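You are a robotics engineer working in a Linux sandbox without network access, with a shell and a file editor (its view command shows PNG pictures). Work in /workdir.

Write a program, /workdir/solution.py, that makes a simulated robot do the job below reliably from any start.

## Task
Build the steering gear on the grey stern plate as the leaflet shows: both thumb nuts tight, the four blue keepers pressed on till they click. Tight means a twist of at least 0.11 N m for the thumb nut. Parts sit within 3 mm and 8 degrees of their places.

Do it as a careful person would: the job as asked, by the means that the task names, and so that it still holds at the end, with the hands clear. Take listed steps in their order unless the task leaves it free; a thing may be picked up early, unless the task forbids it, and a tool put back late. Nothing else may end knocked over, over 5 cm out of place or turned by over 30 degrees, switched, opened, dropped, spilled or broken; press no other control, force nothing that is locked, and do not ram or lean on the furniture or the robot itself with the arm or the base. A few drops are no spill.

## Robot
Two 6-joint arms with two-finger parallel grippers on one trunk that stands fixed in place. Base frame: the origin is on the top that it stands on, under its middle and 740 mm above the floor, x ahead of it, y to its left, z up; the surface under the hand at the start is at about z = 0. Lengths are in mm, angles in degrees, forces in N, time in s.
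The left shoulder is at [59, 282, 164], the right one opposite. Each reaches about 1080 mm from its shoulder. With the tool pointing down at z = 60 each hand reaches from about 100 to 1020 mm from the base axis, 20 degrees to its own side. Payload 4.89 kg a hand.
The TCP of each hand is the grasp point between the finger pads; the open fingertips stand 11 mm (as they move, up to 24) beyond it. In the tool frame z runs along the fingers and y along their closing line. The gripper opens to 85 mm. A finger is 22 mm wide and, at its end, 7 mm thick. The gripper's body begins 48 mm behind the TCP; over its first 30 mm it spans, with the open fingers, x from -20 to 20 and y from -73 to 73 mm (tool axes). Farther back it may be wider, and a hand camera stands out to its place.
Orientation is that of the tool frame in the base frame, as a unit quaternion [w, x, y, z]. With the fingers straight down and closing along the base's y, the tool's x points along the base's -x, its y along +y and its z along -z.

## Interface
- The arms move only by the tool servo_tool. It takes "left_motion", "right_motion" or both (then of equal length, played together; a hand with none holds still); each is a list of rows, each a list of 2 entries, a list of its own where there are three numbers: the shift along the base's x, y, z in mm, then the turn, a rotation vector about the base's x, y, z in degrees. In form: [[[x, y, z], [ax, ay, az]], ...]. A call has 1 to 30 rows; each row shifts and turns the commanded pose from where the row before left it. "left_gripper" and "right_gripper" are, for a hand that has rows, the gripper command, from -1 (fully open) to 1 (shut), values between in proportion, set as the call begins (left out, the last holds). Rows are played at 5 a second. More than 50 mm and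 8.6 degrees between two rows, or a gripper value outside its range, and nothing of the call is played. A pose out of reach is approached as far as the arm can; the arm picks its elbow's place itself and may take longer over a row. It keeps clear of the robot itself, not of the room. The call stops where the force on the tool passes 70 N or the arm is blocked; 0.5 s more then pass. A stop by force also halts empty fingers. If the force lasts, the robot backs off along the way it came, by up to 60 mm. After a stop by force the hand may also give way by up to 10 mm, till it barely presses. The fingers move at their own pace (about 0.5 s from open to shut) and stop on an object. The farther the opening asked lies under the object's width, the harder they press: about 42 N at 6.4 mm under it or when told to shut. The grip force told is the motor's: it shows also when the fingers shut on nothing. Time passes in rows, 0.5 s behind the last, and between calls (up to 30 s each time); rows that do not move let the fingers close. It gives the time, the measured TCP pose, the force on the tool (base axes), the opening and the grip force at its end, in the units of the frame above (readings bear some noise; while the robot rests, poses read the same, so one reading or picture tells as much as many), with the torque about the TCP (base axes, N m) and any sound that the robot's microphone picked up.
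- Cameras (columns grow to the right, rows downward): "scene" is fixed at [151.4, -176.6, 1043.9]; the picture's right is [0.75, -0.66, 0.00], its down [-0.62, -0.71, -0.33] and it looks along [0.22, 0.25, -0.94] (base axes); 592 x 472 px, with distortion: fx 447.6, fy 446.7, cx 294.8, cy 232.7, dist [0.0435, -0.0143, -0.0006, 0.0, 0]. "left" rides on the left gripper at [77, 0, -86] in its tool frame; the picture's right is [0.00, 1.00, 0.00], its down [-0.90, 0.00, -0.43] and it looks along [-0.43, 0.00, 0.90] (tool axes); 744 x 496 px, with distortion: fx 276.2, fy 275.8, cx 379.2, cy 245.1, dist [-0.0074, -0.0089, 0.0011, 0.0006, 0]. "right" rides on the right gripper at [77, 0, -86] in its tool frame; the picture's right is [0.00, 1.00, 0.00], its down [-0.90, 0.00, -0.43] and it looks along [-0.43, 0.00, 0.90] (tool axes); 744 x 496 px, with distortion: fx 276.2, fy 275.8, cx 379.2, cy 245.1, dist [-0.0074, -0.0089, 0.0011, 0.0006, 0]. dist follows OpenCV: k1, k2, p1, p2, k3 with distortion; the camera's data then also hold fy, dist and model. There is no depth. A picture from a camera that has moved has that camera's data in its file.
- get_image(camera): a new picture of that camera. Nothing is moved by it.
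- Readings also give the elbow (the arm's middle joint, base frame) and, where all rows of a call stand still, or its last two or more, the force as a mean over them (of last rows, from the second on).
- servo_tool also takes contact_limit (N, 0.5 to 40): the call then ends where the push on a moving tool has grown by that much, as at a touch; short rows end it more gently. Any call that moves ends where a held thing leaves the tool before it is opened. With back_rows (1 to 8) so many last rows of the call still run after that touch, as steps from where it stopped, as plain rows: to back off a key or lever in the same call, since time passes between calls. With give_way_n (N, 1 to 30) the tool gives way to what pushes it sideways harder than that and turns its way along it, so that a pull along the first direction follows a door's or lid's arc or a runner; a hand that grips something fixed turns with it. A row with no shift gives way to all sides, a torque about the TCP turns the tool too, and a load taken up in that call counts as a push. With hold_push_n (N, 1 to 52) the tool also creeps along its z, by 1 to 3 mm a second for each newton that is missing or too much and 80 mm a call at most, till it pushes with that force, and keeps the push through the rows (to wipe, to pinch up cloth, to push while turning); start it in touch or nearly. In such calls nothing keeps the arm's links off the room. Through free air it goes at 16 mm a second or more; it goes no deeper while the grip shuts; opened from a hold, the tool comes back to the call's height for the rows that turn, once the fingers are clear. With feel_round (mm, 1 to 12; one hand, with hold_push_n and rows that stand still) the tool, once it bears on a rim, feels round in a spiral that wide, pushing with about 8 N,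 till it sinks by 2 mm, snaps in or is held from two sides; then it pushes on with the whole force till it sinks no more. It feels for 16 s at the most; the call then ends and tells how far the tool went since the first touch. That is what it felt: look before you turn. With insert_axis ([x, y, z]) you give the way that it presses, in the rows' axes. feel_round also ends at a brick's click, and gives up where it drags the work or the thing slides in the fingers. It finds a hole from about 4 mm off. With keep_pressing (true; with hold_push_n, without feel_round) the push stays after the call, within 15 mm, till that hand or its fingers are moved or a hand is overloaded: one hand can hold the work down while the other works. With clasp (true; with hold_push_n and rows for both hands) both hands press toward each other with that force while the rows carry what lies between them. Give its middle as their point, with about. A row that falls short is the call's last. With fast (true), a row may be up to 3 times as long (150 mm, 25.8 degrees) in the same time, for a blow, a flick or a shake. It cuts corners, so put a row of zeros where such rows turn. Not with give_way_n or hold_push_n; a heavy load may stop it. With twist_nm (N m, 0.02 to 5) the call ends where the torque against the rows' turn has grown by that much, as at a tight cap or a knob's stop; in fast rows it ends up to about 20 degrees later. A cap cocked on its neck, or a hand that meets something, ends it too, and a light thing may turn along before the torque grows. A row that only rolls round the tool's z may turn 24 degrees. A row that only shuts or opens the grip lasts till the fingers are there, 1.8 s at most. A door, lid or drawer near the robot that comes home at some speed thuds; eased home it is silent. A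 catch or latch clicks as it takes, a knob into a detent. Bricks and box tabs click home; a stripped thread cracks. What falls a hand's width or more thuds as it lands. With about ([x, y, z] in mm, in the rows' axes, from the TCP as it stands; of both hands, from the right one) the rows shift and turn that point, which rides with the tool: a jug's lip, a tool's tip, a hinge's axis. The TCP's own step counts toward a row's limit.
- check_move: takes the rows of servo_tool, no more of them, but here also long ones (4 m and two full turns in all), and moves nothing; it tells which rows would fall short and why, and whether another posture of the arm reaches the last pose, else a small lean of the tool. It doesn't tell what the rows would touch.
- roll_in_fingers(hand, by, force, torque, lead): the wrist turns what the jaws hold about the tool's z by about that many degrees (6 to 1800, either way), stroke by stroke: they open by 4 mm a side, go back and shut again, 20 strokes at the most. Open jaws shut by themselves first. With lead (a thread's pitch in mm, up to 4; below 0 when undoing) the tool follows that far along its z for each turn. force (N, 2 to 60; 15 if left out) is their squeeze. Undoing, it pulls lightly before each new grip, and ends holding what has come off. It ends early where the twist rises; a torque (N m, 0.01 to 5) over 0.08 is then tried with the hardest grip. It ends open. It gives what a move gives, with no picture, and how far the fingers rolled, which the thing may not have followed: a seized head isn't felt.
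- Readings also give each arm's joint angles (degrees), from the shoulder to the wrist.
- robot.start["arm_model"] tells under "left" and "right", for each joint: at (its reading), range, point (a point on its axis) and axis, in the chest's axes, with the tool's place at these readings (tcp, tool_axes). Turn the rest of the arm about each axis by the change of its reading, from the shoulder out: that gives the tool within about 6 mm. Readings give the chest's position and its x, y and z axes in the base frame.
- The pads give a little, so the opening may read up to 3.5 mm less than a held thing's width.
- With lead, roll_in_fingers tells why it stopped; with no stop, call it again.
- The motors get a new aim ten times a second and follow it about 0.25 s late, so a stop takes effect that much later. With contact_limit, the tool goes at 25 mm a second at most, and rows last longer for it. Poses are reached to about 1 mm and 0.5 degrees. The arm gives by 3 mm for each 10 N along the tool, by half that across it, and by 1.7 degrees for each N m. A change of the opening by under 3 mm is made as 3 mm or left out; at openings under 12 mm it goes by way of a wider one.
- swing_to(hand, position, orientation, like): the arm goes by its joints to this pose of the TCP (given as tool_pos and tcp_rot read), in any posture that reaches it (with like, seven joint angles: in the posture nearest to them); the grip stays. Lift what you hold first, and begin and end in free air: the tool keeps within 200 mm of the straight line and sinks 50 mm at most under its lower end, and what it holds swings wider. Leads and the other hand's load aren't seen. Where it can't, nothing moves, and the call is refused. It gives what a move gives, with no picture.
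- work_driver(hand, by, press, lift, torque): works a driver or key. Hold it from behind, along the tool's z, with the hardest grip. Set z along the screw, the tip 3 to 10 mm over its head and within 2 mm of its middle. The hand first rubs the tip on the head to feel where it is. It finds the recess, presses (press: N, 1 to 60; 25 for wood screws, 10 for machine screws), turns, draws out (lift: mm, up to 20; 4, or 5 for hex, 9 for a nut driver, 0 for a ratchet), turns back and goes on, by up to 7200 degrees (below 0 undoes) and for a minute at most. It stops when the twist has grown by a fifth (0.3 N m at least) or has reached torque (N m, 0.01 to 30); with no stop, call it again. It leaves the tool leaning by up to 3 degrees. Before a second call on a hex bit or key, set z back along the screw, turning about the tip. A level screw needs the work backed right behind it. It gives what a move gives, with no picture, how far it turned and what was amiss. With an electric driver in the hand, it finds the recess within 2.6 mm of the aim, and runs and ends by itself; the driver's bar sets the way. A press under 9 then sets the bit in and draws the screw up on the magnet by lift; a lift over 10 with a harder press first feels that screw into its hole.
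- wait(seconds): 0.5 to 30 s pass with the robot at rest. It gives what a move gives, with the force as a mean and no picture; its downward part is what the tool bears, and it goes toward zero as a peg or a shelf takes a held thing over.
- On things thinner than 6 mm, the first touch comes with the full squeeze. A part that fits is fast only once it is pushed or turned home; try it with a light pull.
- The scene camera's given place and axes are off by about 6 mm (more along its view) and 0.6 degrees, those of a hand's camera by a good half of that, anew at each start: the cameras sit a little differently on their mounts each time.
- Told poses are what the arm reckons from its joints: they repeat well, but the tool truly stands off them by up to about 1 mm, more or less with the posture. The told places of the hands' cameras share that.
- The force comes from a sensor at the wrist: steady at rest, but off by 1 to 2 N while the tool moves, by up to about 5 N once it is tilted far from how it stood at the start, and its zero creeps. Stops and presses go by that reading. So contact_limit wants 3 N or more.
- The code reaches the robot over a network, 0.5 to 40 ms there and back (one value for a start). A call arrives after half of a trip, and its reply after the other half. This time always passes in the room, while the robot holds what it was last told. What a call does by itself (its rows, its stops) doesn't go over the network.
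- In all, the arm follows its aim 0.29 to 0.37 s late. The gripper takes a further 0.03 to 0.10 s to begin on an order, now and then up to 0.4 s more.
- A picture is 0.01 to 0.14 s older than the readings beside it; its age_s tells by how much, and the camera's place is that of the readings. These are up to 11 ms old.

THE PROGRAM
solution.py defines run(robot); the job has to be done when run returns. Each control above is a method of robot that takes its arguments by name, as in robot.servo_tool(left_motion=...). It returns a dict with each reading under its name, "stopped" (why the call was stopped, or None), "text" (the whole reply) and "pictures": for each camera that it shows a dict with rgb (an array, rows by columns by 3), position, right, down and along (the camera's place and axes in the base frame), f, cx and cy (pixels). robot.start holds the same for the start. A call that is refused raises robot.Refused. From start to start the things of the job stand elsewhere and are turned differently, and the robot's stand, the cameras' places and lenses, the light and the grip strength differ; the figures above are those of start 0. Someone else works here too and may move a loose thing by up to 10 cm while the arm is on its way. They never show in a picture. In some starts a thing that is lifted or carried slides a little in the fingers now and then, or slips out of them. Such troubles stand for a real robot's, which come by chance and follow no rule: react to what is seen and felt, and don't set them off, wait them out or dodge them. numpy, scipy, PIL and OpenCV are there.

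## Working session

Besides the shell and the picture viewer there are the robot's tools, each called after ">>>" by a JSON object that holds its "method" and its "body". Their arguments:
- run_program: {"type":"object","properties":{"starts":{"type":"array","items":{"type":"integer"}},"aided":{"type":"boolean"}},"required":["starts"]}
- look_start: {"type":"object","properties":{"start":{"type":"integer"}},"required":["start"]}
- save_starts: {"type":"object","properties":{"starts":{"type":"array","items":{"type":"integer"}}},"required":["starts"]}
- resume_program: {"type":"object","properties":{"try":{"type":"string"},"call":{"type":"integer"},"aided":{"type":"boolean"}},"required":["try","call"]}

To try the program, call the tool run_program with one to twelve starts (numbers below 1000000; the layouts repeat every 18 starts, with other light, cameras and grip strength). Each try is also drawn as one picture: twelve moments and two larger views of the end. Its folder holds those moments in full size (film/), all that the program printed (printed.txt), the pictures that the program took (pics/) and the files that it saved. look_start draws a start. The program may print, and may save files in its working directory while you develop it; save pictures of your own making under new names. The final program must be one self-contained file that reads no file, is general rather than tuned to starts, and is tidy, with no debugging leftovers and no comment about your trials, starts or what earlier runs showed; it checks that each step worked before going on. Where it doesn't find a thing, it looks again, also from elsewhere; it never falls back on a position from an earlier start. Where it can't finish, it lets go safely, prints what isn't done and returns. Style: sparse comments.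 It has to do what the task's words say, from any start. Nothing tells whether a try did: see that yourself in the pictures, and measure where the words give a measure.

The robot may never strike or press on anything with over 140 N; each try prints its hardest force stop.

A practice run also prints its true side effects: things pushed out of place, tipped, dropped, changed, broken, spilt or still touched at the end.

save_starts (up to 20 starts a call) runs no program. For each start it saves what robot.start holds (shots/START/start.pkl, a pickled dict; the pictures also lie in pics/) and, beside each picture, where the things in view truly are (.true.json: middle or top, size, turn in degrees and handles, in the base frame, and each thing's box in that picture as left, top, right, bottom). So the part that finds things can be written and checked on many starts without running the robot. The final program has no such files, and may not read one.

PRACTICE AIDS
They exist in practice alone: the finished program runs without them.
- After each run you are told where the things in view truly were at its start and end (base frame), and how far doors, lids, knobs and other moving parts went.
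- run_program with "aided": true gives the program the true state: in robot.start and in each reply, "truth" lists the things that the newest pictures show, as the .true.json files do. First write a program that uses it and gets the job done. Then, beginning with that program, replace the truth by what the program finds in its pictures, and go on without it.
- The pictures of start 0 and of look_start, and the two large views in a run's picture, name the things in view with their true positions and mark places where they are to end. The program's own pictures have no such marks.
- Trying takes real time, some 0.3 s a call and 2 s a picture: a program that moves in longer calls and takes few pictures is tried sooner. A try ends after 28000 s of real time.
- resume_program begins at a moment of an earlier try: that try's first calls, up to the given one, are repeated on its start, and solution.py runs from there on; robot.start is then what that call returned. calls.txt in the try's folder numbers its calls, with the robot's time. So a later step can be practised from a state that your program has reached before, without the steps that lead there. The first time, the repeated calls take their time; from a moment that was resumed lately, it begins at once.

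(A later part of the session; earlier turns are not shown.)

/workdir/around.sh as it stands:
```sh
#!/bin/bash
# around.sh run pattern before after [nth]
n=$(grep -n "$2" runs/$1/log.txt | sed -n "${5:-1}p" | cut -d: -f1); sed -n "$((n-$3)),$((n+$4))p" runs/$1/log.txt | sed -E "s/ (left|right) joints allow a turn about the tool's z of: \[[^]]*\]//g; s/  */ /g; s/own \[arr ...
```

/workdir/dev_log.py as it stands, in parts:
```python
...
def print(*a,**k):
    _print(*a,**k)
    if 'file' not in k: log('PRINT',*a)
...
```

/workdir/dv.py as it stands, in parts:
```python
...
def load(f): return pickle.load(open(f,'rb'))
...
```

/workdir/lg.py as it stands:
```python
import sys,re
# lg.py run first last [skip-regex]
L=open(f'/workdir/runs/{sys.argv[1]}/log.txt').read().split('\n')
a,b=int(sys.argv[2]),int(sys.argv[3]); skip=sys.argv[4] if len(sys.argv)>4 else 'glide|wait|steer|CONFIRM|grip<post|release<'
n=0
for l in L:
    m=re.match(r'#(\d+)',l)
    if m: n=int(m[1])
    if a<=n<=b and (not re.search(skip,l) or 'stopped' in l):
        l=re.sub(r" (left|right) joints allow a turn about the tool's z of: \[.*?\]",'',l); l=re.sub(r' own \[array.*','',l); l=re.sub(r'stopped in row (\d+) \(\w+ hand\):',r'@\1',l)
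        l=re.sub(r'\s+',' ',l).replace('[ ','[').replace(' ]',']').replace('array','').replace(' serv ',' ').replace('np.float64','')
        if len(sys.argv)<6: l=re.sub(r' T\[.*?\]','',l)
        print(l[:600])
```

>>> {"method": "run_program", "body": {"starts": [36,37,38,39,40,41,42,44,46]}}

```text
start 36: the program ran to its end; ended at 2106 s after 1532 calls; force stops 0; side effects: none; picture: runs/023_start36/film.png
truly, at the start (base frame, mm): steering servo middle [166.0, -225.0, 32.0], turned -92.0 degrees; rudder bush middle [454.0, -3.0, 14.0], turned 112.0 degrees; rudder bush middle [394.0, -25.0, 14.0], turned 23.0 degrees; red tiller middle [352.0, 324.0, 7.0], turned 81.0 degrees; green tiller middle [476.0, -219.0, 7.0], turned 0.0 degrees; servo horn middle [534.0, -123.0, 10.0], turned 177.0 degrees; tie bar middle [505.0, 70.0, 14.0], turned -90.0 degrees; drag link middle [454.0, 76.0, 14.0], turned -91.0 degrees; thumb nut middle [145.0, 294.0, 11.0], turned -40.0 degrees; thumb nut middle [486.0, -61.0, 11.0], turned 154.0 degrees; link keeper middle [210.0, 134.0, 7.0], turned -88.0 degrees; link keeper middle [465.0, 224.0, 7.0], turned -77.0 degrees; link keeper middle [374.0, -244.0, 7.0], turned 174.0 degrees; link keeper middle [436.0, 175.0, 7.0], turned -3.0 degrees; leaflet middle [667.0, 31.0, 133.0], turned -89.0 degrees; fore deck middle [535.0, 441.0, 9.0], turned -90.0 degrees
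truly, at the end (base frame, mm): steering servo middle [270.0, 110.0, 45.0], turned -90.0 degrees; rudder bush middle [370.0, 120.0, 50.0], turned 90.0 degrees; rudder bush middle [370.0, 19.0, 51.0], turned 0.0 degrees; red tiller middle [350.0, 119.0, 57.0], turned -88.0 degrees; green tiller middle [335.0, 19.0, 55.0], turned -90.0 degrees; servo horn middle [285.0, 95.0, 74.0], turned -91.0 degrees; tie bar middle [329.0, 69.0, 70.0], turned -91.0 degrees; drag link middle [299.0, 57.0, 69.0], turned -91.0 degrees; thumb nut middle [270.0, 151.0, 63.0], turned -110.0 degrees; thumb nut middle [270.0, 69.0, 63.0], turned 166.0 degrees; link keeper middle [300.0, 95.0, 81.0], turned -115.0 degrees; link keeper middle [329.0, 118.0, 80.0], turned -104.0 degrees; link keeper middle [298.0, 18.0, 76.0], turned -136.0 degrees; link keeper middle [327.0, 18.0, 79.0], turned -36.0 degrees; leaflet middle [667.0, 31.0, 133.0], turned -89.0 degrees; wheelhouse roof middle [280.0, 390.0, 12.0], turned -90.0 degrees
Trouble while trying to fit the horn: the right arm finds no way
Trouble while trying to press the keeper on: the keeper doesn't show on its pin
Trouble while trying to fit the keeper: the parts don't sit as they did
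The steering gear is built.
calls 1532 time 2106.0 cpu 251

start 37: the program ran to its end; ended at 1861 s after 1376 calls; force stops 0; side effects: none; picture: runs/023_start37/film.png
truly, at the start (base frame, mm): steering servo middle [166.0, -190.0, 32.0], turned 36.0 degrees; rudder bush middle [150.0, -52.0, 14.0], turned 163.0 degrees; rudder bush middle [202.0, -123.0, 14.0], turned 2.0 degrees; red tiller middle [220.0, 99.0, 10.0], turned -12.0 degrees; green tiller middle [370.0, -303.0, 7.0], turned -149.0 degrees; servo horn middle [462.0, -68.0, 10.0], turned 27.0 degrees; tie bar middle [506.0, 49.0, 14.0], turned -92.0 degrees; drag link middle [455.0, 70.0, 15.0], turned -90.0 degrees; thumb nut middle [401.0, 197.0, 11.0], turned 1.0 degrees; thumb nut middle [530.0, -102.0, 11.0], turned 98.0 degrees; link keeper middle [516.0, 229.0, 7.0], turned -139.0 degrees; link keeper middle [421.0, -12.0, 7.0], turned 129.0 degrees; link keeper middle [456.0, -8.0, 7.0], turned -80.0 degrees; leaflet middle [667.0, 58.0, 133.0], turned -89.0 degrees; fore deck middle [535.0, 441.0, 9.0], turned -90.0 degrees; aft deck middle [405.0, 446.0, 16.0], turned -90.0 degrees
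truly, at the end (base frame, mm): steering servo middle [270.0, 110.0, 45.0], turned -90.0 degrees; rudder bush middle [370.0, 19.0, 51.0], turned -180.0 degrees; rudder bush middle [370.0, 120.0, 50.0], turned -22.0 degrees; red tiller middle [350.0, 120.0, 57.0], turned -89.0 degrees; green tiller middle [335.0, 20.0, 56.0], turned -91.0 degrees; servo horn middle [285.0, 96.0, 73.0], turned -90.0 degrees; tie bar middle [329.0, 69.0, 70.0], turned -91.0 degrees; drag link middle [299.0, 58.0, 69.0], turned -92.0 degrees; thumb nut middle [270.0, 69.0, 63.0], turned -110.0 degrees; thumb nut middle [270.0, 151.0, 63.0], turned 123.0 degrees; link keeper middle [329.0, 119.0, 80.0], turned -168.0 degrees; link keeper middle [300.0, 95.0, 81.0], turned 55.0 degrees; link keeper middle [328.0, 19.0, 79.0], turned 165.0 degrees; link keeper middle [298.0, 20.0, 76.0], turned -37.0 degrees; leaflet middle [667.0, 58.0, 133.0], turned -89.0 degrees; wheelhouse roof middle [280.0, 390.0, 12.0], turned -90.0 degrees
The steering gear is built.
calls 1376 time 1861.2 cpu 177

start 38: the program ran to its end; ended at 1637 s after 1151 calls; force stops 0; side effects: none; picture: runs/023_start38/film.png
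truly, at the start (base frame, mm): steering servo middle [134.0, -131.0, 32.0], turned -176.0 degrees; rudder bush middle [487.0, 210.0, 14.0], turned -174.0 degrees; rudder bush middle [132.0, -60.0, 14.0], turned -46.0 degrees; red tiller middle [146.0, 136.0, 7.0], turned -162.0 degrees; green tiller middle [435.0, -431.0, 7.0], turned 27.0 degrees; servo horn middle [285.0, -409.0, 10.0], turned 152.0 degrees; tie bar middle [503.0, -48.0, 14.0], turned -95.0 degrees; drag link middle [455.0, -30.0, 15.0], turned -90.0 degrees; thumb nut middle [177.0, 10.0, 11.0], turned -166.0 degrees; thumb nut middle [222.0, -9.0, 11.0], turned -135.0 degrees; link keeper middle [479.0, 172.0, 7.0], turned -62.0 degrees; link keeper middle [420.0, 223.0, 7.0], turned -127.0 degrees; link keeper middle [533.0, 170.0, 7.0], turned -86.0 degrees; link keeper middle [443.0, -337.0, 7.0], turned -166.0 degrees; leaflet middle [638.0, -146.0, 133.0], turned -90.0 degrees; fore deck middle [535.0, 341.0, 9.0], turned -90.0 degrees
truly, at the end (base frame, mm): steering servo middle [270.0, 10.0, 45.0], turned -90.0 degrees; rudder bush middle [370.0, 19.0, 50.0], turned 177.0 degrees; rudder bush middle [370.0, -80.0, 50.0], turned -27.0 degrees; red tiller middle [350.0, 19.0, 57.0], turned -89.0 degrees; green tiller middle [335.0, -80.0, 56.0], turned -90.0 degrees; servo horn middle [285.0, -4.0, 73.0], turned -90.0 degrees; tie bar middle [329.0, -31.0, 70.0], turned -90.0 degrees; drag link middle [300.0, -42.0, 70.0], turned -91.0 degrees; thumb nut middle [270.0, -31.0, 63.0], turned -177.0 degrees; thumb nut middle [270.0, 51.0, 63.0], turned 151.0 degrees; link keeper middle [329.0, 19.0, 80.0], turned -111.0 degrees; link keeper middle [301.0, -4.0, 81.0], turned -144.0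 degrees; link keeper middle [298.0, -80.0, 77.0], turned -131.0 degrees; link keeper middle [328.0, -80.0, 79.0], turned -130.0 degrees; leaflet middle [638.0, -146.0, 133.0], turned -90.0 degrees; wheelhouse roof middle [280.0, 290.0, 12.0], turned -90.0 degrees
Trouble while trying to fit the red tiller: the red tiller isn't where it was
Trouble while trying to fit the red tiller: the right arm didn't arrive: stopped in row 3 (right hand): the held thing left the tool; the commanded pose is now the measured one
The steering gear is built.
calls 1151 time 1637.0 cpu 185

start 39: the program ran to its end; ended at 1998 s after 1479 calls; force stops 0; side effects: none; picture: runs/023_start39/film.png
truly, at the start (base frame, mm): steering servo middle [512.0, -255.0, 32.0], turned 52.0 degrees; rudder bush middle [268.0, -54.0, 8.0], turned -161.0 degrees; rudder bush middle [385.0, -102.0, 18.0], turned 132.0 degrees; red tiller middle [118.0, 190.0, 7.0], turned 148.0 degrees; green tiller middle [159.0, -18.0, 7.0], turned 152.0 degrees; servo horn middle [211.0, -157.0, 10.0], turned 11.0 degrees; tie bar middle [517.0, 63.0, 14.0], turned -90.0 degrees; drag link middle [455.0, 70.0, 15.0], turned -90.0 degrees; thumb nut middle [413.0, 58.0, 12.0], turned -178.0 degrees; thumb nut middle [157.0, -121.0, 11.0], turned -111.0 degrees; link keeper middle [396.0, 166.0, 7.0], turned 30.0 degrees; link keeper middle [177.0, 119.0, 7.0], turned 24.0 degrees; link keeper middle [427.0, -235.0, 7.0], turned 37.0 degrees; link keeper middle [487.0, 245.0, 7.0], turned -156.0 degrees; leaflet middle [656.0, 29.0, 133.0], turned -94.0 degrees
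truly, at the end (base frame, mm): steering servo middle [270.0, 110.0, 45.0], turned -90.0 degrees; rudder bush middle [369.0, 120.0, 50.0], turned 145.0 degrees; rudder bush middle [370.0, 21.0, 50.0], turned 90.0 degrees; red tiller middle [350.0, 121.0, 57.0], turned -92.0 degrees; green tiller middle [335.0, 21.0, 56.0], turned -90.0 degrees; servo horn middle [285.0, 96.0, 73.0], turned -87.0 degrees; tie bar middle [329.0, 71.0, 70.0], turned -90.0 degrees; drag link middle [299.0, 59.0, 70.0], turned -91.0 degrees; thumb nut middle [270.0, 151.0, 63.0], turned 96.0 degrees; thumb nut middle [270.0, 69.0, 63.0], turned 137.0 degrees; link keeper middle [300.0, 97.0, 81.0], turned -47.0 degrees; link keeper middle [298.0, 21.0, 77.0], turned 64.0 degrees; link keeper middle [328.0, 21.0, 79.0], turned 77.0 degrees; link keeper middle [329.0, 121.0, 80.0], turned 169.0 degrees; leaflet middle [656.0, 29.0, 133.0], turned -94.0 degrees; wheelhouse roof middle [280.0, 390.0, 12.0], turned -90.0 degrees
Trouble while trying to fit the nut: the left arm didn't arrive: stopped in row 3 (left hand): the held thing left the tool; the commanded pose is now the measured one
Trouble while trying to fit the bush: the bush isn't where it was
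The steering gear is built.
calls 1479 time 1997.7 cpu 216

start 40: the program ran to its end; ended at 2149 s after 1522 calls; force stops 0; side effects: none; picture: runs/023_start40/film.png
truly, at the start (base frame, mm): steering servo middle [449.0, -257.0, 32.0], turned -95.0 degrees; rudder bush middle [403.0, 122.0, 14.0], turned 5.0 degrees; rudder bush middle [293.0, -198.0, 18.0], turned -60.0 degrees; red tiller middle [84.0, 214.0, 7.0], turned 102.0 degrees; servo horn middle [126.0, 21.0, 10.0], turned -179.0 degrees; tie bar middle [447.0, -24.0, 14.0], turned -99.0 degrees; drag link middle [405.0, -30.0, 15.0], turned -90.0 degrees; thumb nut middle [200.0, 86.0, 11.0], turned 157.0 degrees; thumb nut middle [420.0, -154.0, 11.0], turned -106.0 degrees; link keeper middle [358.0, 241.0, 7.0], turned 119.0 degrees; link keeper middle [402.0, 221.0, 7.0], turned -147.0 degrees; link keeper middle [354.0, -314.0, 7.0], turned -118.0 degrees; link keeper middle [72.0, -169.0, 7.0], turned -170.0 degrees; leaflet middle [591.0, -106.0, 133.0], turned -89.0 degrees; fore deck middle [485.0, 341.0, 9.0], turned -90.0 degrees; aft deck middle [355.0, 345.0, 16.0], turned -90.0 degrees
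truly, at the end (base frame, mm): steering servo middle [220.0, 10.0, 45.0], turned -90.0 degrees; rudder bush middle [320.0, 20.0, 50.0], turned -50.0 degrees; rudder bush middle [320.0, -80.0, 50.0], turned -36.0 degrees; red tiller middle [300.0, 19.0, 57.0], turned -90.0 degrees; green tiller middle [285.0, -80.0, 56.0], turned -90.0 degrees; servo horn middle [235.0, -4.0, 73.0], turned -90.0 degrees; tie bar middle [278.0, -31.0, 70.0], turned -90.0 degrees; drag link middle [249.0, -43.0, 70.0], turned -92.0 degrees; thumb nut middle [220.0, 51.0, 63.0], turned 96.0 degrees; thumb nut middle [220.0, -31.0, 63.0], turned -78.0 degrees; link keeper middle [278.0, -81.0, 79.0], turned 58.0 degrees; link keeper middle [279.0, 19.0, 80.0], turned 160.0 degrees; link keeper middle [251.0, -4.0, 81.0], turned 55.0 degrees; link keeper middle [248.0, -81.0, 77.0], turned 1.0 degrees; leaflet middle [591.0, -106.0, 133.0], turned -89.0 degrees; wheelhouse roof middle [230.0, 290.0, 12.0], turned -90.0 degrees
Trouble while trying to fit the red tiller: the right arm didn't arrive: None
Trouble while trying to fit the red tiller: the right arm didn't arrive: stopped in row 12 (right hand): the held thing left the tool; the commanded pose is now the measured one
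Trouble while trying to fit the red tiller: the left arm didn't arrive: None
Trouble while trying to fit the keeper: the keeper hasn't stayed in its seat
The steering gear is built.
calls 1522 time 2148.7 cpu 248

start 41: the program ran to its end; ended at 1945 s after 1383 calls; force stops 0; side effects: none; picture: runs/023_start41/film.png
truly, at the start (base frame, mm): steering servo middle [504.0, -130.0, 32.0], turned 121.0 degrees; rudder bush middle [123.0, 193.0, 14.0], turned -156.0 degrees; rudder bush middle [456.0, -39.0, 14.0], turned -62.0 degrees; red tiller middle [266.0, -44.0, 15.0], turned 60.0 degrees; green tiller middle [393.0, -238.0, 7.0], turned -32.0 degrees; servo horn middle [147.0, 52.0, 10.0], turned 38.0 degrees; tie bar middle [498.0, 0.0, 10.0], turned -85.0 degrees; drag link middle [455.0, 70.0, 15.0], turned -90.0 degrees; thumb nut middle [413.0, 18.0, 12.0], turned 142.0 degrees; thumb nut middle [347.0, -45.0, 11.0], turned -55.0 degrees; link keeper middle [218.0, 169.0, 7.0], turned -1.0 degrees; link keeper middle [139.0, 136.0, 7.0], turned 52.0 degrees; link keeper middle [483.0, -332.0, 7.0], turned -22.0 degrees; link keeper middle [206.0, 104.0, 7.0], turned -53.0 degrees; leaflet middle [662.0, -39.0, 133.0], turned -88.0 degrees; fore deck middle [535.0, 441.0, 9.0], turned -90.0 degrees
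truly, at the end (base frame, mm): steering servo middle [270.0, 110.0, 45.0], turned -90.0 degrees; rudder bush middle [370.0, 21.0, 50.0], turned -135.0 degrees; rudder bush middle [370.0, 120.0, 50.0], turned -65.0 degrees; red tiller middle [350.0, 120.0, 57.0], turned -91.0 degrees; green tiller middle [335.0, 20.0, 56.0], turned -90.0 degrees; servo horn middle [284.0, 96.0, 73.0], turned -90.0 degrees; tie bar middle [329.0, 70.0, 70.0], turned -90.0 degrees; drag link middle [299.0, 58.0, 69.0], turned -91.0 degrees; thumb nut middle [270.0, 151.0, 63.0], turned 80.0 degrees; thumb nut middle [270.0, 69.0, 63.0], turned -100.0 degrees; link keeper middle [300.0, 96.0, 81.0], turned -33.0 degrees; link keeper middle [328.0, 20.0, 79.0], turned 56.0 degrees; link keeper middle [329.0, 120.0, 80.0], turned 25.0 degrees; link keeper middle [298.0, 20.0, 77.0], turned -92.0 degrees; wheelhouse roof middle [280.0, 390.0, 12.0], turned -90.0 degrees; leaflet middle [662.0, -39.0, 133.0], turned -88.0 degrees
Trouble while trying to fit the bush: the bush hasn't stayed in its seat
The steering gear is built.
calls 1383 time 1945.3 cpu 187

start 42: the program ran to its end; ended at 2080 s after 1567 calls; force stops 0; side effects: none; picture: runs/023_start42/film.png
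truly, at the start (base frame, mm): steering servo middle [478.0, -199.0, 32.0], turned 71.0 degrees; rudder bush middle [118.0, 39.0, 14.0], turned 159.0 degrees; rudder bush middle [476.0, -15.0, 14.0], turned 27.0 degrees; red tiller middle [475.0, 201.0, 7.0], turned -5.0 degrees; green tiller middle [299.0, 198.0, 10.0], turned 138.0 degrees; servo horn middle [508.0, -94.0, 10.0], turned -39.0 degrees; tie bar middle [501.0, 75.0, 14.0], turned -93.0 degrees; drag link middle [460.0, 67.0, 15.0], turned -92.0 degrees; thumb nut middle [297.0, 252.0, 15.0], turned -179.0 degrees; thumb nut middle [121.0, -117.0, 11.0], turned 102.0 degrees; link keeper middle [536.0, -11.0, 7.0], turned 62.0 degrees; link keeper middle [579.0, 178.0, 7.0], turned 107.0 degrees; link keeper middle [217.0, -207.0, 7.0], turned 71.0 degrees; link keeper middle [231.0, 84.0, 7.0], turned 25.0 degrees; leaflet middle [661.0, -77.0, 133.0], turned -90.0 degrees; fore deck middle [535.0, 441.0, 9.0], turned -90.0 degrees
truly, at the end (base frame, mm): steering servo middle [270.0, 110.0, 45.0], turned -90.0 degrees; rudder bush middle [369.0, 20.0, 50.0], turned 135.0 degrees; rudder bush middle [370.0, 120.0, 50.0], turned 0.0 degrees; red tiller middle [350.0, 120.0, 57.0], turned -90.0 degrees; green tiller middle [334.0, 20.0, 56.0], turned -90.0 degrees; servo horn middle [285.0, 96.0, 73.0], turned -90.0 degrees; tie bar middle [328.0, 70.0, 70.0], turned -91.0 degrees; drag link middle [299.0, 57.0, 70.0], turned -92.0 degrees; thumb nut middle [270.0, 69.0, 63.0], turned 156.0 degrees; thumb nut middle [270.0, 151.0, 63.0], turned 113.0 degrees; link keeper middle [297.0, 19.0, 77.0], turned -109.0 degrees; link keeper middle [329.0, 120.0, 80.0], turned 159.0 degrees; link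 keeper middle [327.0, 19.0, 79.0], turned 56.0 degrees; link keeper middle [300.0, 96.0, 81.0], turned 8.0 degrees; wheelhouse roof middle [280.0, 390.0, 12.0], turned -90.0 degrees; leaflet middle [661.0, -77.0, 133.0], turned -90.0 degrees
Trouble while trying to fit the keeper: the left arm didn't arrive: stopped in row 6 (left hand): the held thing left the tool; the commanded pose is now the measured one
Trouble while trying to fit the keeper: the keeper hasn't stayed in its seat
The steering gear is built.
calls 1567 time 2080.3 cpu 196

start 44: the program ran to its end; ended at 2144 s after 1591 calls; force stops 0; side effects: none; picture: runs/023_start44/film.png
truly, at the start (base frame, mm): steering servo middle [148.0, -32.0, 32.0], turned 73.0 degrees; rudder bush middle [366.0, 278.0, 14.0], turned 97.0 degrees; rudder bush middle [352.0, -379.0, 14.0], turned 16.0 degrees; red tiller middle [285.0, 264.0, 9.0], turned -122.0 degrees; green tiller middle [348.0, 21.0, 21.0], turned 0.0 degrees; servo horn middle [295.0, -268.0, 10.0], turned -116.0 degrees; tie bar middle [441.0, 22.0, 14.0], turned -95.0 degrees; drag link middle [405.0, 20.0, 15.0], turned -90.0 degrees; thumb nut middle [131.0, 258.0, 11.0], turned 77.0 degrees; thumb nut middle [298.0, -361.0, 11.0], turned -1.0 degrees; link keeper middle [153.0, 138.0, 7.0], turned 3.0 degrees; link keeper middle [131.0, 57.0, 7.0], turned -76.0 degrees; link keeper middle [431.0, -71.0, 7.0], turned 156.0 degrees; link keeper middle [183.0, -290.0, 7.0], turned 163.0 degrees; leaflet middle [614.0, -20.0, 133.0], turned -90.0 degrees; fore deck middle [485.0, 391.0, 9.0], turned -90.0 degrees
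truly, at the end (base frame, mm): steering servo middle [220.0, 60.0, 45.0], turned -90.0 degrees; rudder bush middle [319.0, 70.0, 50.0], turned 54.0 degrees; rudder bush middle [320.0, -30.0, 50.0], turned 45.0 degrees; red tiller middle [300.0, 70.0, 57.0], turned -89.0 degrees; green tiller middle [285.0, -30.0, 56.0], turned -90.0 degrees; servo horn middle [235.0, 46.0, 73.0], turned -91.0 degrees; tie bar middle [279.0, 20.0, 70.0], turned -90.0 degrees; drag link middle [250.0, 7.0, 70.0], turned -91.0 degrees; thumb nut middle [220.0, 101.0, 63.0], turned -25.0 degrees; thumb nut middle [220.0, 19.0, 63.0], turned -88.0 degrees; link keeper middle [248.0, -31.0, 77.0], turned 40.0 degrees; link keeper middle [278.0, -31.0, 79.0], turned -108.0 degrees; link keeper middle [279.0, 70.0, 80.0], turned -161.0 degrees; link keeper middle [250.0, 45.0, 80.0], turned 125.0 degrees; leaflet middle [614.0, -20.0, 133.0], turned -90.0 degrees; wheelhouse roof middle [230.0, 340.0, 12.0], turned -90.0 degrees
Trouble while trying to fit the nut: the nut isn't where it was
Trouble while trying to press the keeper on: the keeper hasn't clicked on
Trouble while trying to press the keeper on: the keeper hasn't clicked on
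The steering gear is built.
calls 1591 time 2143.9 cpu 205

start 46: the program ran to its end; ended at 1530 s after 1121 calls; force stops 0; side effects: none; picture: runs/023_start46/film.png
truly, at the start (base frame, mm): steering servo middle [277.0, -365.0, 32.0], turned 175.0 degrees; rudder bush middle [136.0, 69.0, 14.0], turned -93.0 degrees; rudder bush middle [236.0, -34.0, 14.0], turned -107.0 degrees; red tiller middle [307.0, 258.0, 11.0], turned 20.0 degrees; green tiller middle [473.0, -73.0, 7.0], turned 126.0 degrees; servo horn middle [387.0, -320.0, 10.0], turned -144.0 degrees; tie bar middle [490.0, 105.0, 14.0], turned -91.0 degrees; drag link middle [455.0, 70.0, 15.0], turned -90.0 degrees; thumb nut middle [209.0, 196.0, 11.0], turned 116.0 degrees; thumb nut middle [153.0, -25.0, 11.0], turned -42.0 degrees; link keeper middle [326.0, 179.0, 7.0], turned -49.0 degrees; link keeper middle [443.0, 304.0, 7.0], turned -108.0 degrees; link keeper middle [131.0, -76.0, 7.0], turned 105.0 degrees; link keeper middle [465.0, 197.0, 7.0], turned 91.0 degrees; leaflet middle [664.0, 30.0, 133.0], turned -90.0 degrees; fore deck middle [535.0, 441.0, 9.0], turned -90.0 degrees
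truly, at the end (base frame, mm): steering servo middle [270.0, 110.0, 45.0], turned -90.0 degrees; rudder bush middle [370.0, 20.0, 50.0], turned -127.0 degrees; rudder bush middle [370.0, 120.0, 50.0], turned -125.0 degrees; red tiller middle [350.0, 120.0, 57.0], turned -89.0 degrees; green tiller middle [335.0, 19.0, 56.0], turned -89.0 degrees; servo horn middle [285.0, 95.0, 73.0], turned -90.0 degrees; tie bar middle [328.0, 69.0, 70.0], turned -91.0 degrees; drag link middle [299.0, 57.0, 70.0], turned -92.0 degrees; thumb nut middle [270.0, 151.0, 63.0], turned 121.0 degrees; thumb nut middle [270.0, 69.0, 63.0], turned -29.0 degrees; link keeper middle [300.0, 95.0, 81.0], turned -92.0 degrees; link keeper middle [328.0, 19.0, 79.0], turned -143.0 degrees; link keeper middle [298.0, 19.0, 77.0], turned 67.0 degrees; link keeper middle [329.0, 120.0, 80.0], turned 59.0 degrees; leaflet middle [664.0, 30.0, 133.0], turned -90.0 degrees; wheelhouse roof middle [280.0, 390.0, 12.0], turned -90.0 degrees
The steering gear is built.
calls 1121 time 1529.8 cpu 161
```

```bash
cd /workdir; ls shots/0 shots/0/pics 2>/dev/null | head; python3 - <<'EOF'
import json,glob
f=sorted(glob.glob('/workdir/shots/0/**/*scene*.true.json',recursive=True))[0]
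d=json.load(open(f)); 
print(type(d), d.keys() if isinstance(d,dict) else len(d))
for t in (d if isinstance(d,list) else d.get('things',d)):
    print(json.dumps(t)[:330])
EOF
ls runs/023_start36 | grep -v pkl
```

```text
shots/0:
pics
start.pkl

shots/0/pics:
000_left.json
000_left.png
000_left.true.json
000_right.json
000_right.png
<class 'dict'> dict_keys(['time_s', 'things'])
{"name": "steering servo", "centre": [166.0, -225.0, 32.0], "size": [96.0, 30.0, 64.0], "yaw": -92.0, "tilt": 0, "foot_top_z": [0.0, 64.0], "box": [299, 385, 336, 431]}
{"name": "rudder bush", "centre": [454.0, -3.0, 14.0], "size": [19.0, 19.0, 28.0], "yaw": 112.0, "tilt": 0, "foot_top_z": [0.0, 28.0], "box": [341, 243, 349, 253]}
{"name": "rudder bush", "centre": [394.0, -25.0, 14.0], "size": [19.0, 19.0, 28.0], "yaw": 23.0, "tilt": 0, "foot_top_z": [0.0, 28.0], "box": [328, 266, 337, 275]}
{"name": "red tiller", "centre": [352.0, 324.0, 7.0], "size": [16.0, 55.0, 51.0], "yaw": 81.0, "tilt": 90, "foot_top_z": [-2.0, 16.0], "box": [215, 169, 240, 190]}
{"name": "green tiller", "centre": [476.0, -219.0, 7.0], "size": [16.0, 85.0, 51.0], "yaw": 0.0, "tilt": 90, "foot_top_z": [-2.0, 16.0], "box": [402, 292, 436, 330]}
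{"name": "servo horn", "centre": [534.0, -123.0, 10.0], "size": [16.0, 45.0, 19.0], "yaw": 177.0, "tilt": 0, "foot_top_z": [0.0, 19.0], "box": [393, 254, 410, 274]}
{"name": "tie bar", "centre": [505.0, 70.0, 14.0], "size": [114.0, 14.0, 5.0], "yaw": -90.0, "tilt": 0, "foot_top_z": [12.0, 17.0], "box": [323, 197, 356, 231]}
{"name": "drag link", "centre": [454.0, 76.0, 14.0], "size": [90.0, 14.0, 5.0], "yaw": -91.0, "tilt": 0, "foot_top_z": [12.0, 17.0], "box": [309, 211, 335, 239]}
{"name": "thumb nut", "centre": [145.0, 294.0, 11.0], "size": [22.0, 22.0, 22.0], "yaw": -40.0, "tilt": 0, "foot_top_z": [0.0, 22.0], "box": [161, 234, 172, 245]}
{"name": "thumb nut", "centre": [486.0, -61.0, 11.0], "size": [22.0, 22.0, 22.0], "yaw": 154.0, "tilt": 0, "foot_top_z": [0.0, 22.0], "box": [366, 252, 376, 262]}
{"name": "link keeper", "centre": [210.0, 134.0, 7.0], "size": [14.0, 14.0, 13.0], "yaw": -88.0, "tilt": 0, "foot_top_z": [0.0, 13.0], "box": [226, 268, 233, 275]}
{"name": "link keeper", "centre": [465.0, 224.0, 7.0], "size": [14.0, 14.0, 13.0], "yaw": -77.0, "tilt": 0, "foot_top_z": [0.0, 13.0], "box": [284, 180, 289, 186]}
{"name": "link keeper", "centre": [374.0, -244.0, 7.0], "size": [14.0, 14.0, 13.0], "yaw": 174.0, "tilt": 0, "foot_top_z": [0.0, 13.0], "box": [388, 346, 395, 352]}
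{"name": "link keeper", "centre": [436.0, 175.0, 7.0], "size": [14.0, 14.0, 13.0], "yaw": -3.0, "tilt": 0, "foot_top_z": [0.0, 13.0], "box": [288, 200, 293, 206]}
{"name": "leaflet", "centre": [667.0, 31.0, 133.0], "size": [420.0, 193.0, 265.0], "yaw": -89.0, "tilt": 0, "foot_top_z": [0.0, 265.0], "box": [313, 51, 526, 272]}
{"name": "fore deck", "centre": [535.0, 441.0, 9.0], "size": [167.0, 104.0, 18.0], "yaw": -90.0, "tilt": 0, "foot_top_z": [0.0, 18.0], "box": [220, 84, 275, 135]}
calls.txt
film
film.png
log.txt
pics
printed.txt
solution.py
```

View /workdir/runs/023_start36/film.png

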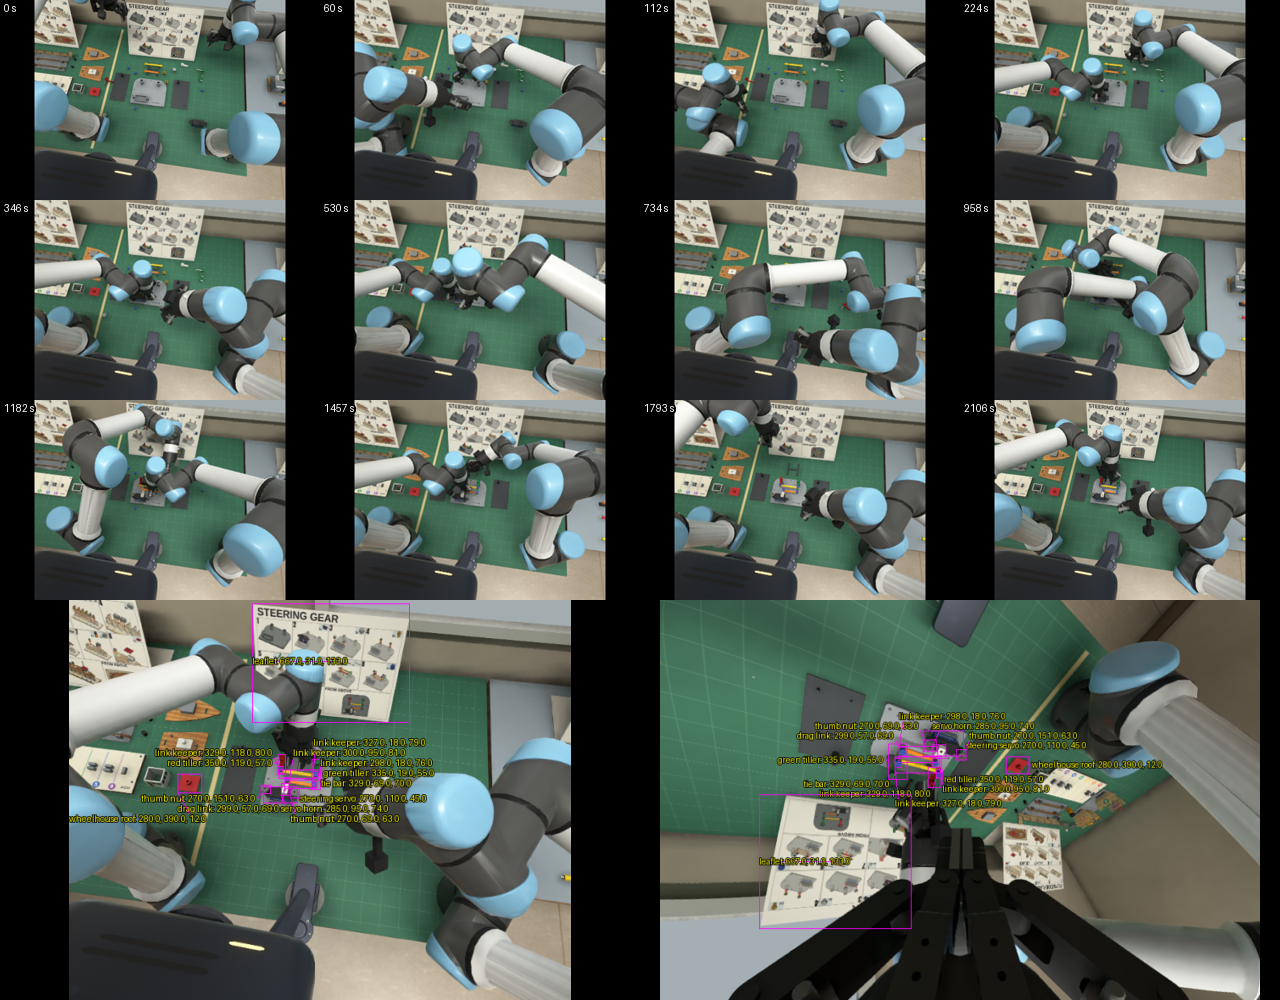

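```bash
cd /workdir; W=230 ./around.sh 023_start36 "keeper doesn't show on its pin" 8 3; echo; grep -n "^STEP\|^PRINT\|^REVIEW\|^PICK\|^FIND" runs/023_start36/log.txt | tail -32 | sed 's/  */ /g' | cut -c1-520
```

```text
#1090 1517s l grip<press_on p[ 19.03 76.35 147.09] F[-0.9 0.5 1.3] g0.0/30.6 
#1091 1518s r grip<press_on p[-63.86 27.15 155.93] F[0.6 0.1 0. ] g0.0/30.4 
#1093 1521s r glide<follow p[-251.03 -119.15 420.86] F[0.9 0.4 0.4] g0.0/30.3 
#1095 1522s l glide<follow p[ 18.81 -22.86 148.92] F[-0.4 0.6 1.4] g0.0/30.9 
#1097 1525s r glide<follow p[-66.19 -73.64 154.15] F[-0.2 0.2 0.4] g0.0/30.6 
#1098 1526s l wait measure<measure p[ 19.01 -22.46 148.92] F[-0.4 0.8 1.3] g0.0/30.6 
#1100 1527s r wait measure<measure p[-66.29 -73.54 154.25] F[0.3 0.4 0.5] g0.0/30.6 
MEASURE m82 keeper 0.81 at [-42.79 -51.67 74.53] moved [-2.73 -0.08 -0.07] [-17.17 1.63 -18.48] tilt 17.6 sup [(([ -1.67, -50.35, 64.14]), np.float64(1.0))] 
PRINT Trouble while trying to press the keeper on: the keeper doesn't show on its pin
#1102 1529s l wait withdraw<recover p[ 19.01 -22.46 149.02] F[-0.4 0.7 1.1] g0.0/30.6 
#1103 1531s l withdraw<recover p[ 27.78 -7.14 174.14] F[-0.8 0.5 1.6] g0.0/30.5 
#1104 1532s l withdraw<recover p[ 27.78 -7.14 174.24] F[-0.7 0.6 1.3] g0.0/30.8 

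641:STEP fit the keeper call 836 t 1202.3 cpu 184
642:PICK keeper at [ 94.97 154.17 -0.06] left lean 1/0 score 0.88 tip [0. 0. 3.6] to [-40.57 50.37 72.76] cpu 186
679:STEP fit the keeper call 879 t 1256.7 cpu 190
680:PICK keeper at [ 66.36 104.84 -0.17] left lean 2/0 score 0.85 tip [0. 0. 3.6] to [-43.31 -50.04 70.7 ] cpu 192
717:STEP fit the keeper call 922 t 1304.5 cpu 195
746:REVIEW r69 4 ser 0.78 [-99.7 40.1 11.7] nut 0.78 [-100.1 -1. 51.9] nut 0.75 [-100.1 81.3 51.6] bus 0.83 [ 1.3 51.1 34.3] bus 0.75 [ 0. -50.4 36.3] red 0.83 [-0.3 49.9 63.5] y2.6 t0.8 gre 0.81 [ 0.2 -50.9 63.7] y0.6 t1.4 hor 0.82 [-99.9 25.7 63.9] y-3.7 t1.8 tie 0.86 [-40. -1.6 68.4] dra 0.92 [-69.6 -13.7 68.1] kee 0.86 [-40.2 47.4 74.6] kee 0.90 [-40.1 -51.6 74.6]
747:PICK keeper at [ 3.32 -313.83 -1.06] right lean 1/0 score 0.85 tip [0. 0. 3.6] to [-70.22 -51.7 72.22] cpu 199
783:STEP fit the keeper call 1002 t 1409.1 cpu 202
784:PICK keeper at [-160.24 64.41 0.66] left lean 1/0 score 0.83 tip [0. 0. 3.6] to [-69.37 23.55 72.95] cpu 202
822:STEP press the keeper on call 1046 t 1462.8 cpu 205
861:STEP press the keeper on call 1089 t 1514.4 cpu 207
870:PRINT Trouble while trying to press the keeper on: the keeper doesn't show on its pin
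877:STEP press the keeper on call 1107 t 1535.4 cpu 210
888:REVIEW r83 4 ser 0.78 [-99.9 39.9 11.9] nut 0.76 [-100.2 -0.9 51.8] nut 0.73 [-100.2 81.3 51.6] bus 0.78 [ 1.3 51.1 34.2] bus 0.71 [ -0.8 -50.4 36.6] red 0.84 [-0.2 49.9 63.8] y2.6 t1.3 gre 0.75 [ -1.9 -51. 64.2] y0.8 t6.1 hor 0.84 [-100. 25.3 64.2] y-1.3 t2.7 tie 0.79 [-41.4 -1.7 67.3] dra 0.90 [-70.7 -13.5 65.9] kee 0.87 [-40. 48. 73.6] kee 0.88 [-72.8 -52.5 68.5] kee 0.92 [-69.4 24.4 74.4]
889:STEP fit the keeper call 1126 t 1558.5 cpu 213
916:REVIEW r86 4 ser 0.78 [-100. 39.9 12. ] nut 0.78 [-100. -1. 52.1] nut 0.74 [-100.2 81.3 51.9] bus 0.77 [ 1.5 51. 34.7] bus 0.69 [ -1.1 -50.4 36.6] red 0.84 [-0.2 49.8 63.7] y2.7 t0.9 gre 0.85 [ -2.2 -51. 64.4] y0.3 t6.3 hor 0.84 [-100. 25.2 64.3] y-1.3 t2.7 tie 0.87 [-41.5 -1.6 67.4] dra 0.91 [-70.7 -13.4 65.8] kee 0.86 [-40.1 48. 73.7] kee 0.92 [-43.3 -51.6 71.6] kee 0.90 [-73.4 -51.9 68.1] kee 0.92 [-69.3 24.5 74.5]
917:PRINT Trouble while trying to fit the keeper: the parts don't sit as they did
922:STEP press the keeper on call 1165 t 1613.3 cpu 216
932:REVIEW r87 4 ser 0.78 [-99.9 40.1 11.9] nut 0.78 [-99.9 -1. 52.1] nut 0.73 [-100.3 81.4 51.8] bus 0.75 [ 1.5 51. 35.2] bus 0.71 [ -1.1 -50.4 36.6] red 0.83 [-0.2 49.7 63.6] y2.4 t1.5 gre 0.86 [ -2.1 -51. 64.3] y0.3 t6.4 hor 0.85 [-100. 25.3 64.2] y-1.3 t2.8 tie 0.86 [-41.5 -1.5 67.3] dra 0.91 [-70.8 -13.3 65.8] kee 0.85 [-40.2 48. 73.7] kee 0.92 [-43.4 -51.6 71.6] kee 0.89 [-73.3 -51.9 68.2] kee 0.91 [-69.2 24.5 74.4]
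933:STEP press the keeper on call 1182 t 1634.3 cpu 219
960:REVIEW r90 4 ser 0.78 [-100. 39.9 12.1] nut 0.79 [-100. -0.9 52.1] nut 0.75 [-100.4 81.4 51.8] bus 0.79 [ 1.5 51.1 34.7] bus 0.68 [ -1.1 -50. 37.3] red 0.83 [-0.2 49.9 63.8] y2.5 t0.8 gre 0.85 [ -2.1 -50.9 64.5] y0.4 t6.4 hor 0.84 [-100. 25.3 64.3] y-1.4 t2.6 tie 0.85 [-41.6 -1.4 67.4] dra 0.91 [-71. -13.2 65.8] kee 0.86 [-40.2 48.2 73.7] kee 0.91 [-43.4 -51.5 71.7] kee 0.89 [-73.3 -51.6 68.2] kee 0.92 [-69.3 24.4 74.5]
987:REVIEW r93 4 ser 0.78 [-100. 40. 11.9] nut 0.79 [-100.1 -0.9 52. ] nut 0.74 [-100.1 81.2 51.7] bus 0.82 [ 1.6 51.2 34.5] bus 0.72 [ -1.3 -50.1 36.8] red 0.83 [-0.2 49.9 63.6] y2.6 t0.8 gre 0.85 [ -2.1 -50.9 64.5] y0.7 t6.7 hor 0.84 [-100. 25.4 64.2] y-1.6 t2.7 tie 0.86 [-41.6 -1.5 67.2] dra 0.90 [-70.9 -13.3 65.7] kee 0.86 [-40.2 48.1 73.6] kee 0.92 [-43.3 -51.7 71.6] kee 0.89 [-73.3 -52.1 68. ] kee 0.92 [-69.3 24.4 74.5]
1014:REVIEW r96 4 ser 0.80 [-100.1 40.2 11.9] nut 0.78 [-100.2 -0.9 51.9] nut 0.75 [-100. 81.2 51.7] bus 0.81 [ 1.6 51.2 34.2] bus 0.68 [ -0.1 -50.3 37.3] red 0.83 [-0.2 49.9 63.5] y2.6 t0.8 gre 0.84 [ 0. -50.7 63.7] y0.8 t1.5 hor 0.84 [-100. 25.3 64.1] y-2.3 t2.3 tie 0.86 [-40.3 -1.6 68.3] dra 0.91 [-69.7 -13.5 67.9] kee 0.86 [-40. 48.3 73.4] kee 0.90 [-40.5 -51.6 74.4] kee 0.90 [-70.2 -51.9 73.5] kee 0.92 [-69.3 24.2 74.5]
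1051:STEP press the keeper on call 1328 t 1837.1 cpu 233
1088:STEP press the keeper on call 1369 t 1886.6 cpu 235
1120:STEP centre the linkage call 1404 t 1926.8 cpu 237
1131:REVIEW r103 4 ser 0.78 [-99.6 39.9 12. ] nut 0.77 [-100.2 -0.9 52. ] nut 0.74 [-100.1 81.1 51.8] bus 0.79 [ 1.6 51.1 34.4] bus 0.71 [ -0.5 -49.9 36.9] red 0.81 [-0.4 49.7 63.9] y2.0 t1.3 gre 0.85 [ -1.2 -50.8 64. ] y0.4 t4.0 hor 0.83 [-99.1 25.6 63.9] y-0.5 t1.9 tie 0.85 [-41.2 -1.4 67.9] dra 0.91 [-70.3 -12.9 67.3] kee 0.86 [-40.3 48.3 73.8] kee 0.92 [-41.8 -51.4 72. ] kee 0.90 [-71.7 -51.5 69.8] kee 0.91 [-69.3 25.3 74.3]
1158:REVIEW r106 4 ser 0.77 [-99.4 40. 11.8] nut 0.78 [-100.2 -0.9 52. ] nut 0.75 [-100.1 81.1 51.7] bus 0.81 [ 1.7 51.1 34.2] bus 0.73 [ -0.4 -50.2 36.9] red 0.84 [-0.4 49.8 63.6] y1.1 t1.2 gre 0.84 [ -1.1 -51.2 64.1] y-0.4 t4.1 hor 0.83 [-99.7 25.7 64. ] y-0.4 t1.7 tie 0.86 [-40.8 -0.9 67.8] dra 0.91 [-70.2 -12.5 67.2] kee 0.87 [-40.3 49. 73.6] kee 0.91 [-41.6 -51.3 72.1] kee 0.92 [-71.7 -51. 69.8] kee 0.92 [-69.8 25.4 74.3]
1185:REVIEW r109 4 ser 0.77 [-99.3 40. 11.7] nut 0.77 [-100.2 -0.9 52. ] nut 0.73 [-100.2 81.2 51.6] bus 0.78 [ 1.8 51.1 34.6] bus 0.73 [ -0.6 -50.4 36.4] red 0.84 [-0.1 49.8 63.4] y1.1 t1.2 gre 0.85 [ -1.3 -51.3 64.1] y-0.4 t4.6 hor 0.82 [-99.7 25.9 64. ] y-0.9 t2.4 tie 0.86 [-40.7 -0.8 68. ] dra 0.90 [-70.3 -12.6 67. ] kee 0.84 [-39.8 49. 74. ] kee 0.91 [-41.9 -51.4 71.8] kee 0.91 [-71.9 -51.2 69.4] kee 0.90 [-69.8 25.2 74.4]
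1212:REVIEW r112 4 ser 0.78 [-99.1 39.9 11.8] nut 0.79 [-100.3 -0.9 52. ] nut 0.74 [-100.2 81.3 51.6] bus 0.79 [-0.3 50. 36.7] bus 0.72 [ -0.5 -50.4 36.3] red 0.83 [-0.4 49.5 63.6] y1.1 t1.1 gre 0.84 [ -1.2 -51.3 64.1] y0.3 t4.7 hor 0.82 [-99.7 25.8 64. ] y-1.2 t2.1 tie 0.85 [-40.7 -1.2 67.8] dra 0.91 [-70.3 -13.2 67.1] kee 0.87 [-40.2 48.7 73.7] kee 0.91 [-41.8 -51.7 71.8] kee 0.90 [-71.9 -51.9 69.4] kee 0.91 [-69.7 25. 74.4]
1213:STEP None call 1528 t 2098.8 cpu 251
1218:PRINT The steering gear is built.
```

```bash
cd /workdir; python3 lg.py 023_start36 1183 1290 'wait|CONFIRM|follow|REVIEW|glide' x | cut -c1-170 | head -40; for r in runs/02[23]_*; do echo -n "$r: "; grep -h "^REVIEW" $r/log.txt | grep -o "gre [^t]*t[0-9.]*" | sed -E 's/gre [0-9.]+ \[ *([-0-9.]+) .*t/\1:/' | tr '\n' ' '; echo; done
```

```text
#1183 1638s l grip<take p[-47.62 -1.52 167.03] F[0.5 0.1 0.] T[-0.01 0.02 -0.02] g24.5/0.0 
#1193 1652s l feel<take p[-5.66 -52.07 95.09] F[-0.4 0.2 1.] T[-0.04 -0.08 0.] g24.5/0.1 
#1194 1653s l feel<take p[-5.37 -52.06 90.99] F[0. 0.1 0.6] T[-0.01 -0.02 0.] g24.5/0.0 
#1195 1654s l grip<take p[-5.17 -51.36 91.19] F[0.4 2.7 1.] T[0.08 -0.05 0.02] g16.1/37.7 
#1196 1656s l straighten<in_line p[0.44 -49.97 91.78] F[-0.9 1. 0.7] T[0.03 0. -0.01] g16.1/38.0 
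#1197 1657s l feel<straighten p[0.03 -49.97 90.58] F[-0.4 0.9 3.5] T[-0.05 -0.02 -0.02] g16.1/37.9 
#1198 1658s l grip<release p[-0.07 -49.86 88.68] F[0. 0.7 0.7] T[-0.12 -0.01 0.] g24.5/0.0 
#1199 1659s l release<straighten p[0.36 -50. 101.28] F[-0.3 0.2 0.] T[-0.04 -0.06 -0.02] g24.5/0.0 
#1200 1660s l release<straighten p[0.01 -49.96 124.48] F[-0.1 0.5 0.] T[-0.05 -0.04 -0.03] g24.5/0.0 
#1218 1688s l grip<take p[-47.93 -1.22 166.63] F[0.6 0.5 0.8] T[-0.09 0.04 -0.01] g24.5/0.0 
#1228 1701s l feel<take p[-5.66 -52.58 95.79] F[-0.1 -0.2 0.] T[0.04 -0.03 0.] g24.5/0.0 
#1229 1702s l feel<take p[-4.76 -52.27 92.49] F[0. 0.4 0.5] T[-0.06 -0.01 -0.03] g24.5/0.1 
#1230 1703s l grip<take p[-4.26 -51.47 92.49] F[0.1 3. 1.1] T[0.05 -0.09 0.01] g16.1/37.2 
#1231 1704s l straighten<in_line p[1.04 -50.28 93.38] F[-0.4 0.2 0.3] T[-0.02 -0.08 -0.01] g16.1/37.9 
#1232 1706s l feel<straighten p[1.34 -50.17 91.78] F[-0.8 0.6 1.2] T[-0.04 -0.12 -0.02] g16.1/37.7 @5 TOUCH
#1233 1707s l grip<release p[1.34 -50.17 91.78] F[-0.4 0.4 0.9] T[-0.08 -0.08 -0.01] g24.5/0.1 
#1234 1709s l release<straighten p[1.17 -50.11 103.98] F[0.2 0.1 0.1] T[-0.04 0. -0.03] g24.5/0.0 
#1235 1710s l release<straighten p[1.32 -50.17 127.18] F[0.1 0.4 0.6] T[-0.03 0. -0.04] g24.5/0.0 
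#1253 1737s l grip<take p[-47.63 -1.52 166.93] F[0.7 0.4 1.2] T[-0.07 0.02 0.] g24.5/0.1 
#1263 1750s l feel<take p[-5.45 -52.08 96.39] F[0.1 0.2 0.9] T[-0.02 0.02 -0.02] g24.5/0.0 
#1264 1751s l feel<take p[-5.67 -52.07 91.99] F[-0.1 0.4 0.7] T[-0.06 -0.04 -0.02] g24.5/0.0 
#1265 1752s l grip<take p[-5.16 -51.67 92.29] F[1.2 2.8 1.6] T[0.04 -0.05 -0.01] g16.1/38.3 
#1266 1754s l straighten<in_line p[0.44 -50.18 92.98] F[-0.8 0.6 0.1] T[0.02 -0.12 -0.03] g16.1/37.5 
#1267 1755s l feel<straighten p[0.64 -50.07 91.88] F[-0.8 0.7 3.] T[0.01 -0.08 -0.01] g16.1/37.3 
#1268 1756s l grip<release p[0.43 -50.27 90.18] F[0. 0. 0.7] T[0.03 -0.03 -0.02] g24.5/0.1 
#1269 1758s l release<straighten p[0.16 -50. 102.38] F[0.4 0.2 0.7] T[-0.04 0.03 -0.03] g24.5/0.1 
#1270 1759s l release<straighten p[0.41 -49.97 125.18] F[-0.1 0.2 0.2] T[-0.02 -0.02 -0.03] g24.5/0.0 
#1288 1787s l grip<press_on p[-47.33 -1.42 166.53] F[0.6 0.7 0.5] T[-0.1 0.05 0.01] g0.0/30.7 
#1289 1788s r grip<press_on p[-250.23 -119.15 420.86] F[0.9 0.1 1.2] T[-0.04 0.11 0.05] g0.0/30.6 
runs/022_start10: 
runs/022_start11: -0.6:2.3 -1.:3.1 
runs/022_start12: -0.3:1.7 -0.2:1.6 -1.:3.2 
runs/022_start13: -1.9:5.9 -2.2:5.3 -2.2:5.2 0.2:1.3 -0.7:2.7 
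runs/022_start14: -2.:6.5 -2.1:6.2 -2.1:6.4 -0.9:3.1 -2.1:6.0 -2.1:6.5 -2.:6.2 -2.1:6.1 -2.1:6.5 -2.1:6.2 -1.6:3.8 
runs/022_start15: -1.2:3.2 -1.3:3.0 -1.1:3.1 -1.2:2.9 
runs/022_start16: -0.1:1.9 -1.2:3.7 -1.2:3.7 -1.1:2.6 -1.1:3.2 -1.1:3.4 
runs/022_start17: -1.2:4.1 -1.1:3.2 
runs/022_start9: -1.8:5.7 -2.:6.3 -2.:6.3 -2.2:6.1 -1.6:3.5 
runs/023_start36: 0.1:1.8 0.2:1.4 -1.9:6.1 -2.2:6.3 -2.1:6.4 -2.1:6.4 -2.1:6.7 0.:1.5 -1.2:4.0 -1.1:4.1 -1.3:4.6 -1.2:4.7 
runs/023_start37: -1.1:4.7 -2.3:6.6 -2.1:6.5 -2.1:6.2 -2.1:6.2 -2.1:6.2 -2.5:5.0 -1.6:3.9 -1.1:4.1 
runs/023_start38: -1.2:3.2 
runs/023_start39: -2.4:6.0 -2.3:6.0 -2.5:6.2 -2.3:5.6 -1.9:3.8 -0.9:3.0 
runs/023_start40: -1.3:4.1 -1.4:3.5 
runs/023_start41: -1.4:5.3 -2.1:6.5 -2.8:3.8 -2.1:5.8 -1.8:4.3 -1.4:4.3 -1.9:5.1 -1.2:3.3 
runs/023_start42: -1.8:5.8 -2.:5.9 -1.3:4.3 -2.4:6.8 -2.6:4.6 -2.3:4.1 -2.6:5.9 -2.4:6.5 -2.3:6.4 -2.5:6.3 -2.2:6.3 -2.4:6.3 -1.7:3.6 
runs/023_start44: -2.:5.6 -3.:3.3 -2.3:6.2 -1.:3.5 -3.:3.7 -2.3:6.1 -1.1:3.5 -1.8:4.4 -0.6:2.6 
runs/023_start46: -1.4:3.5 
```

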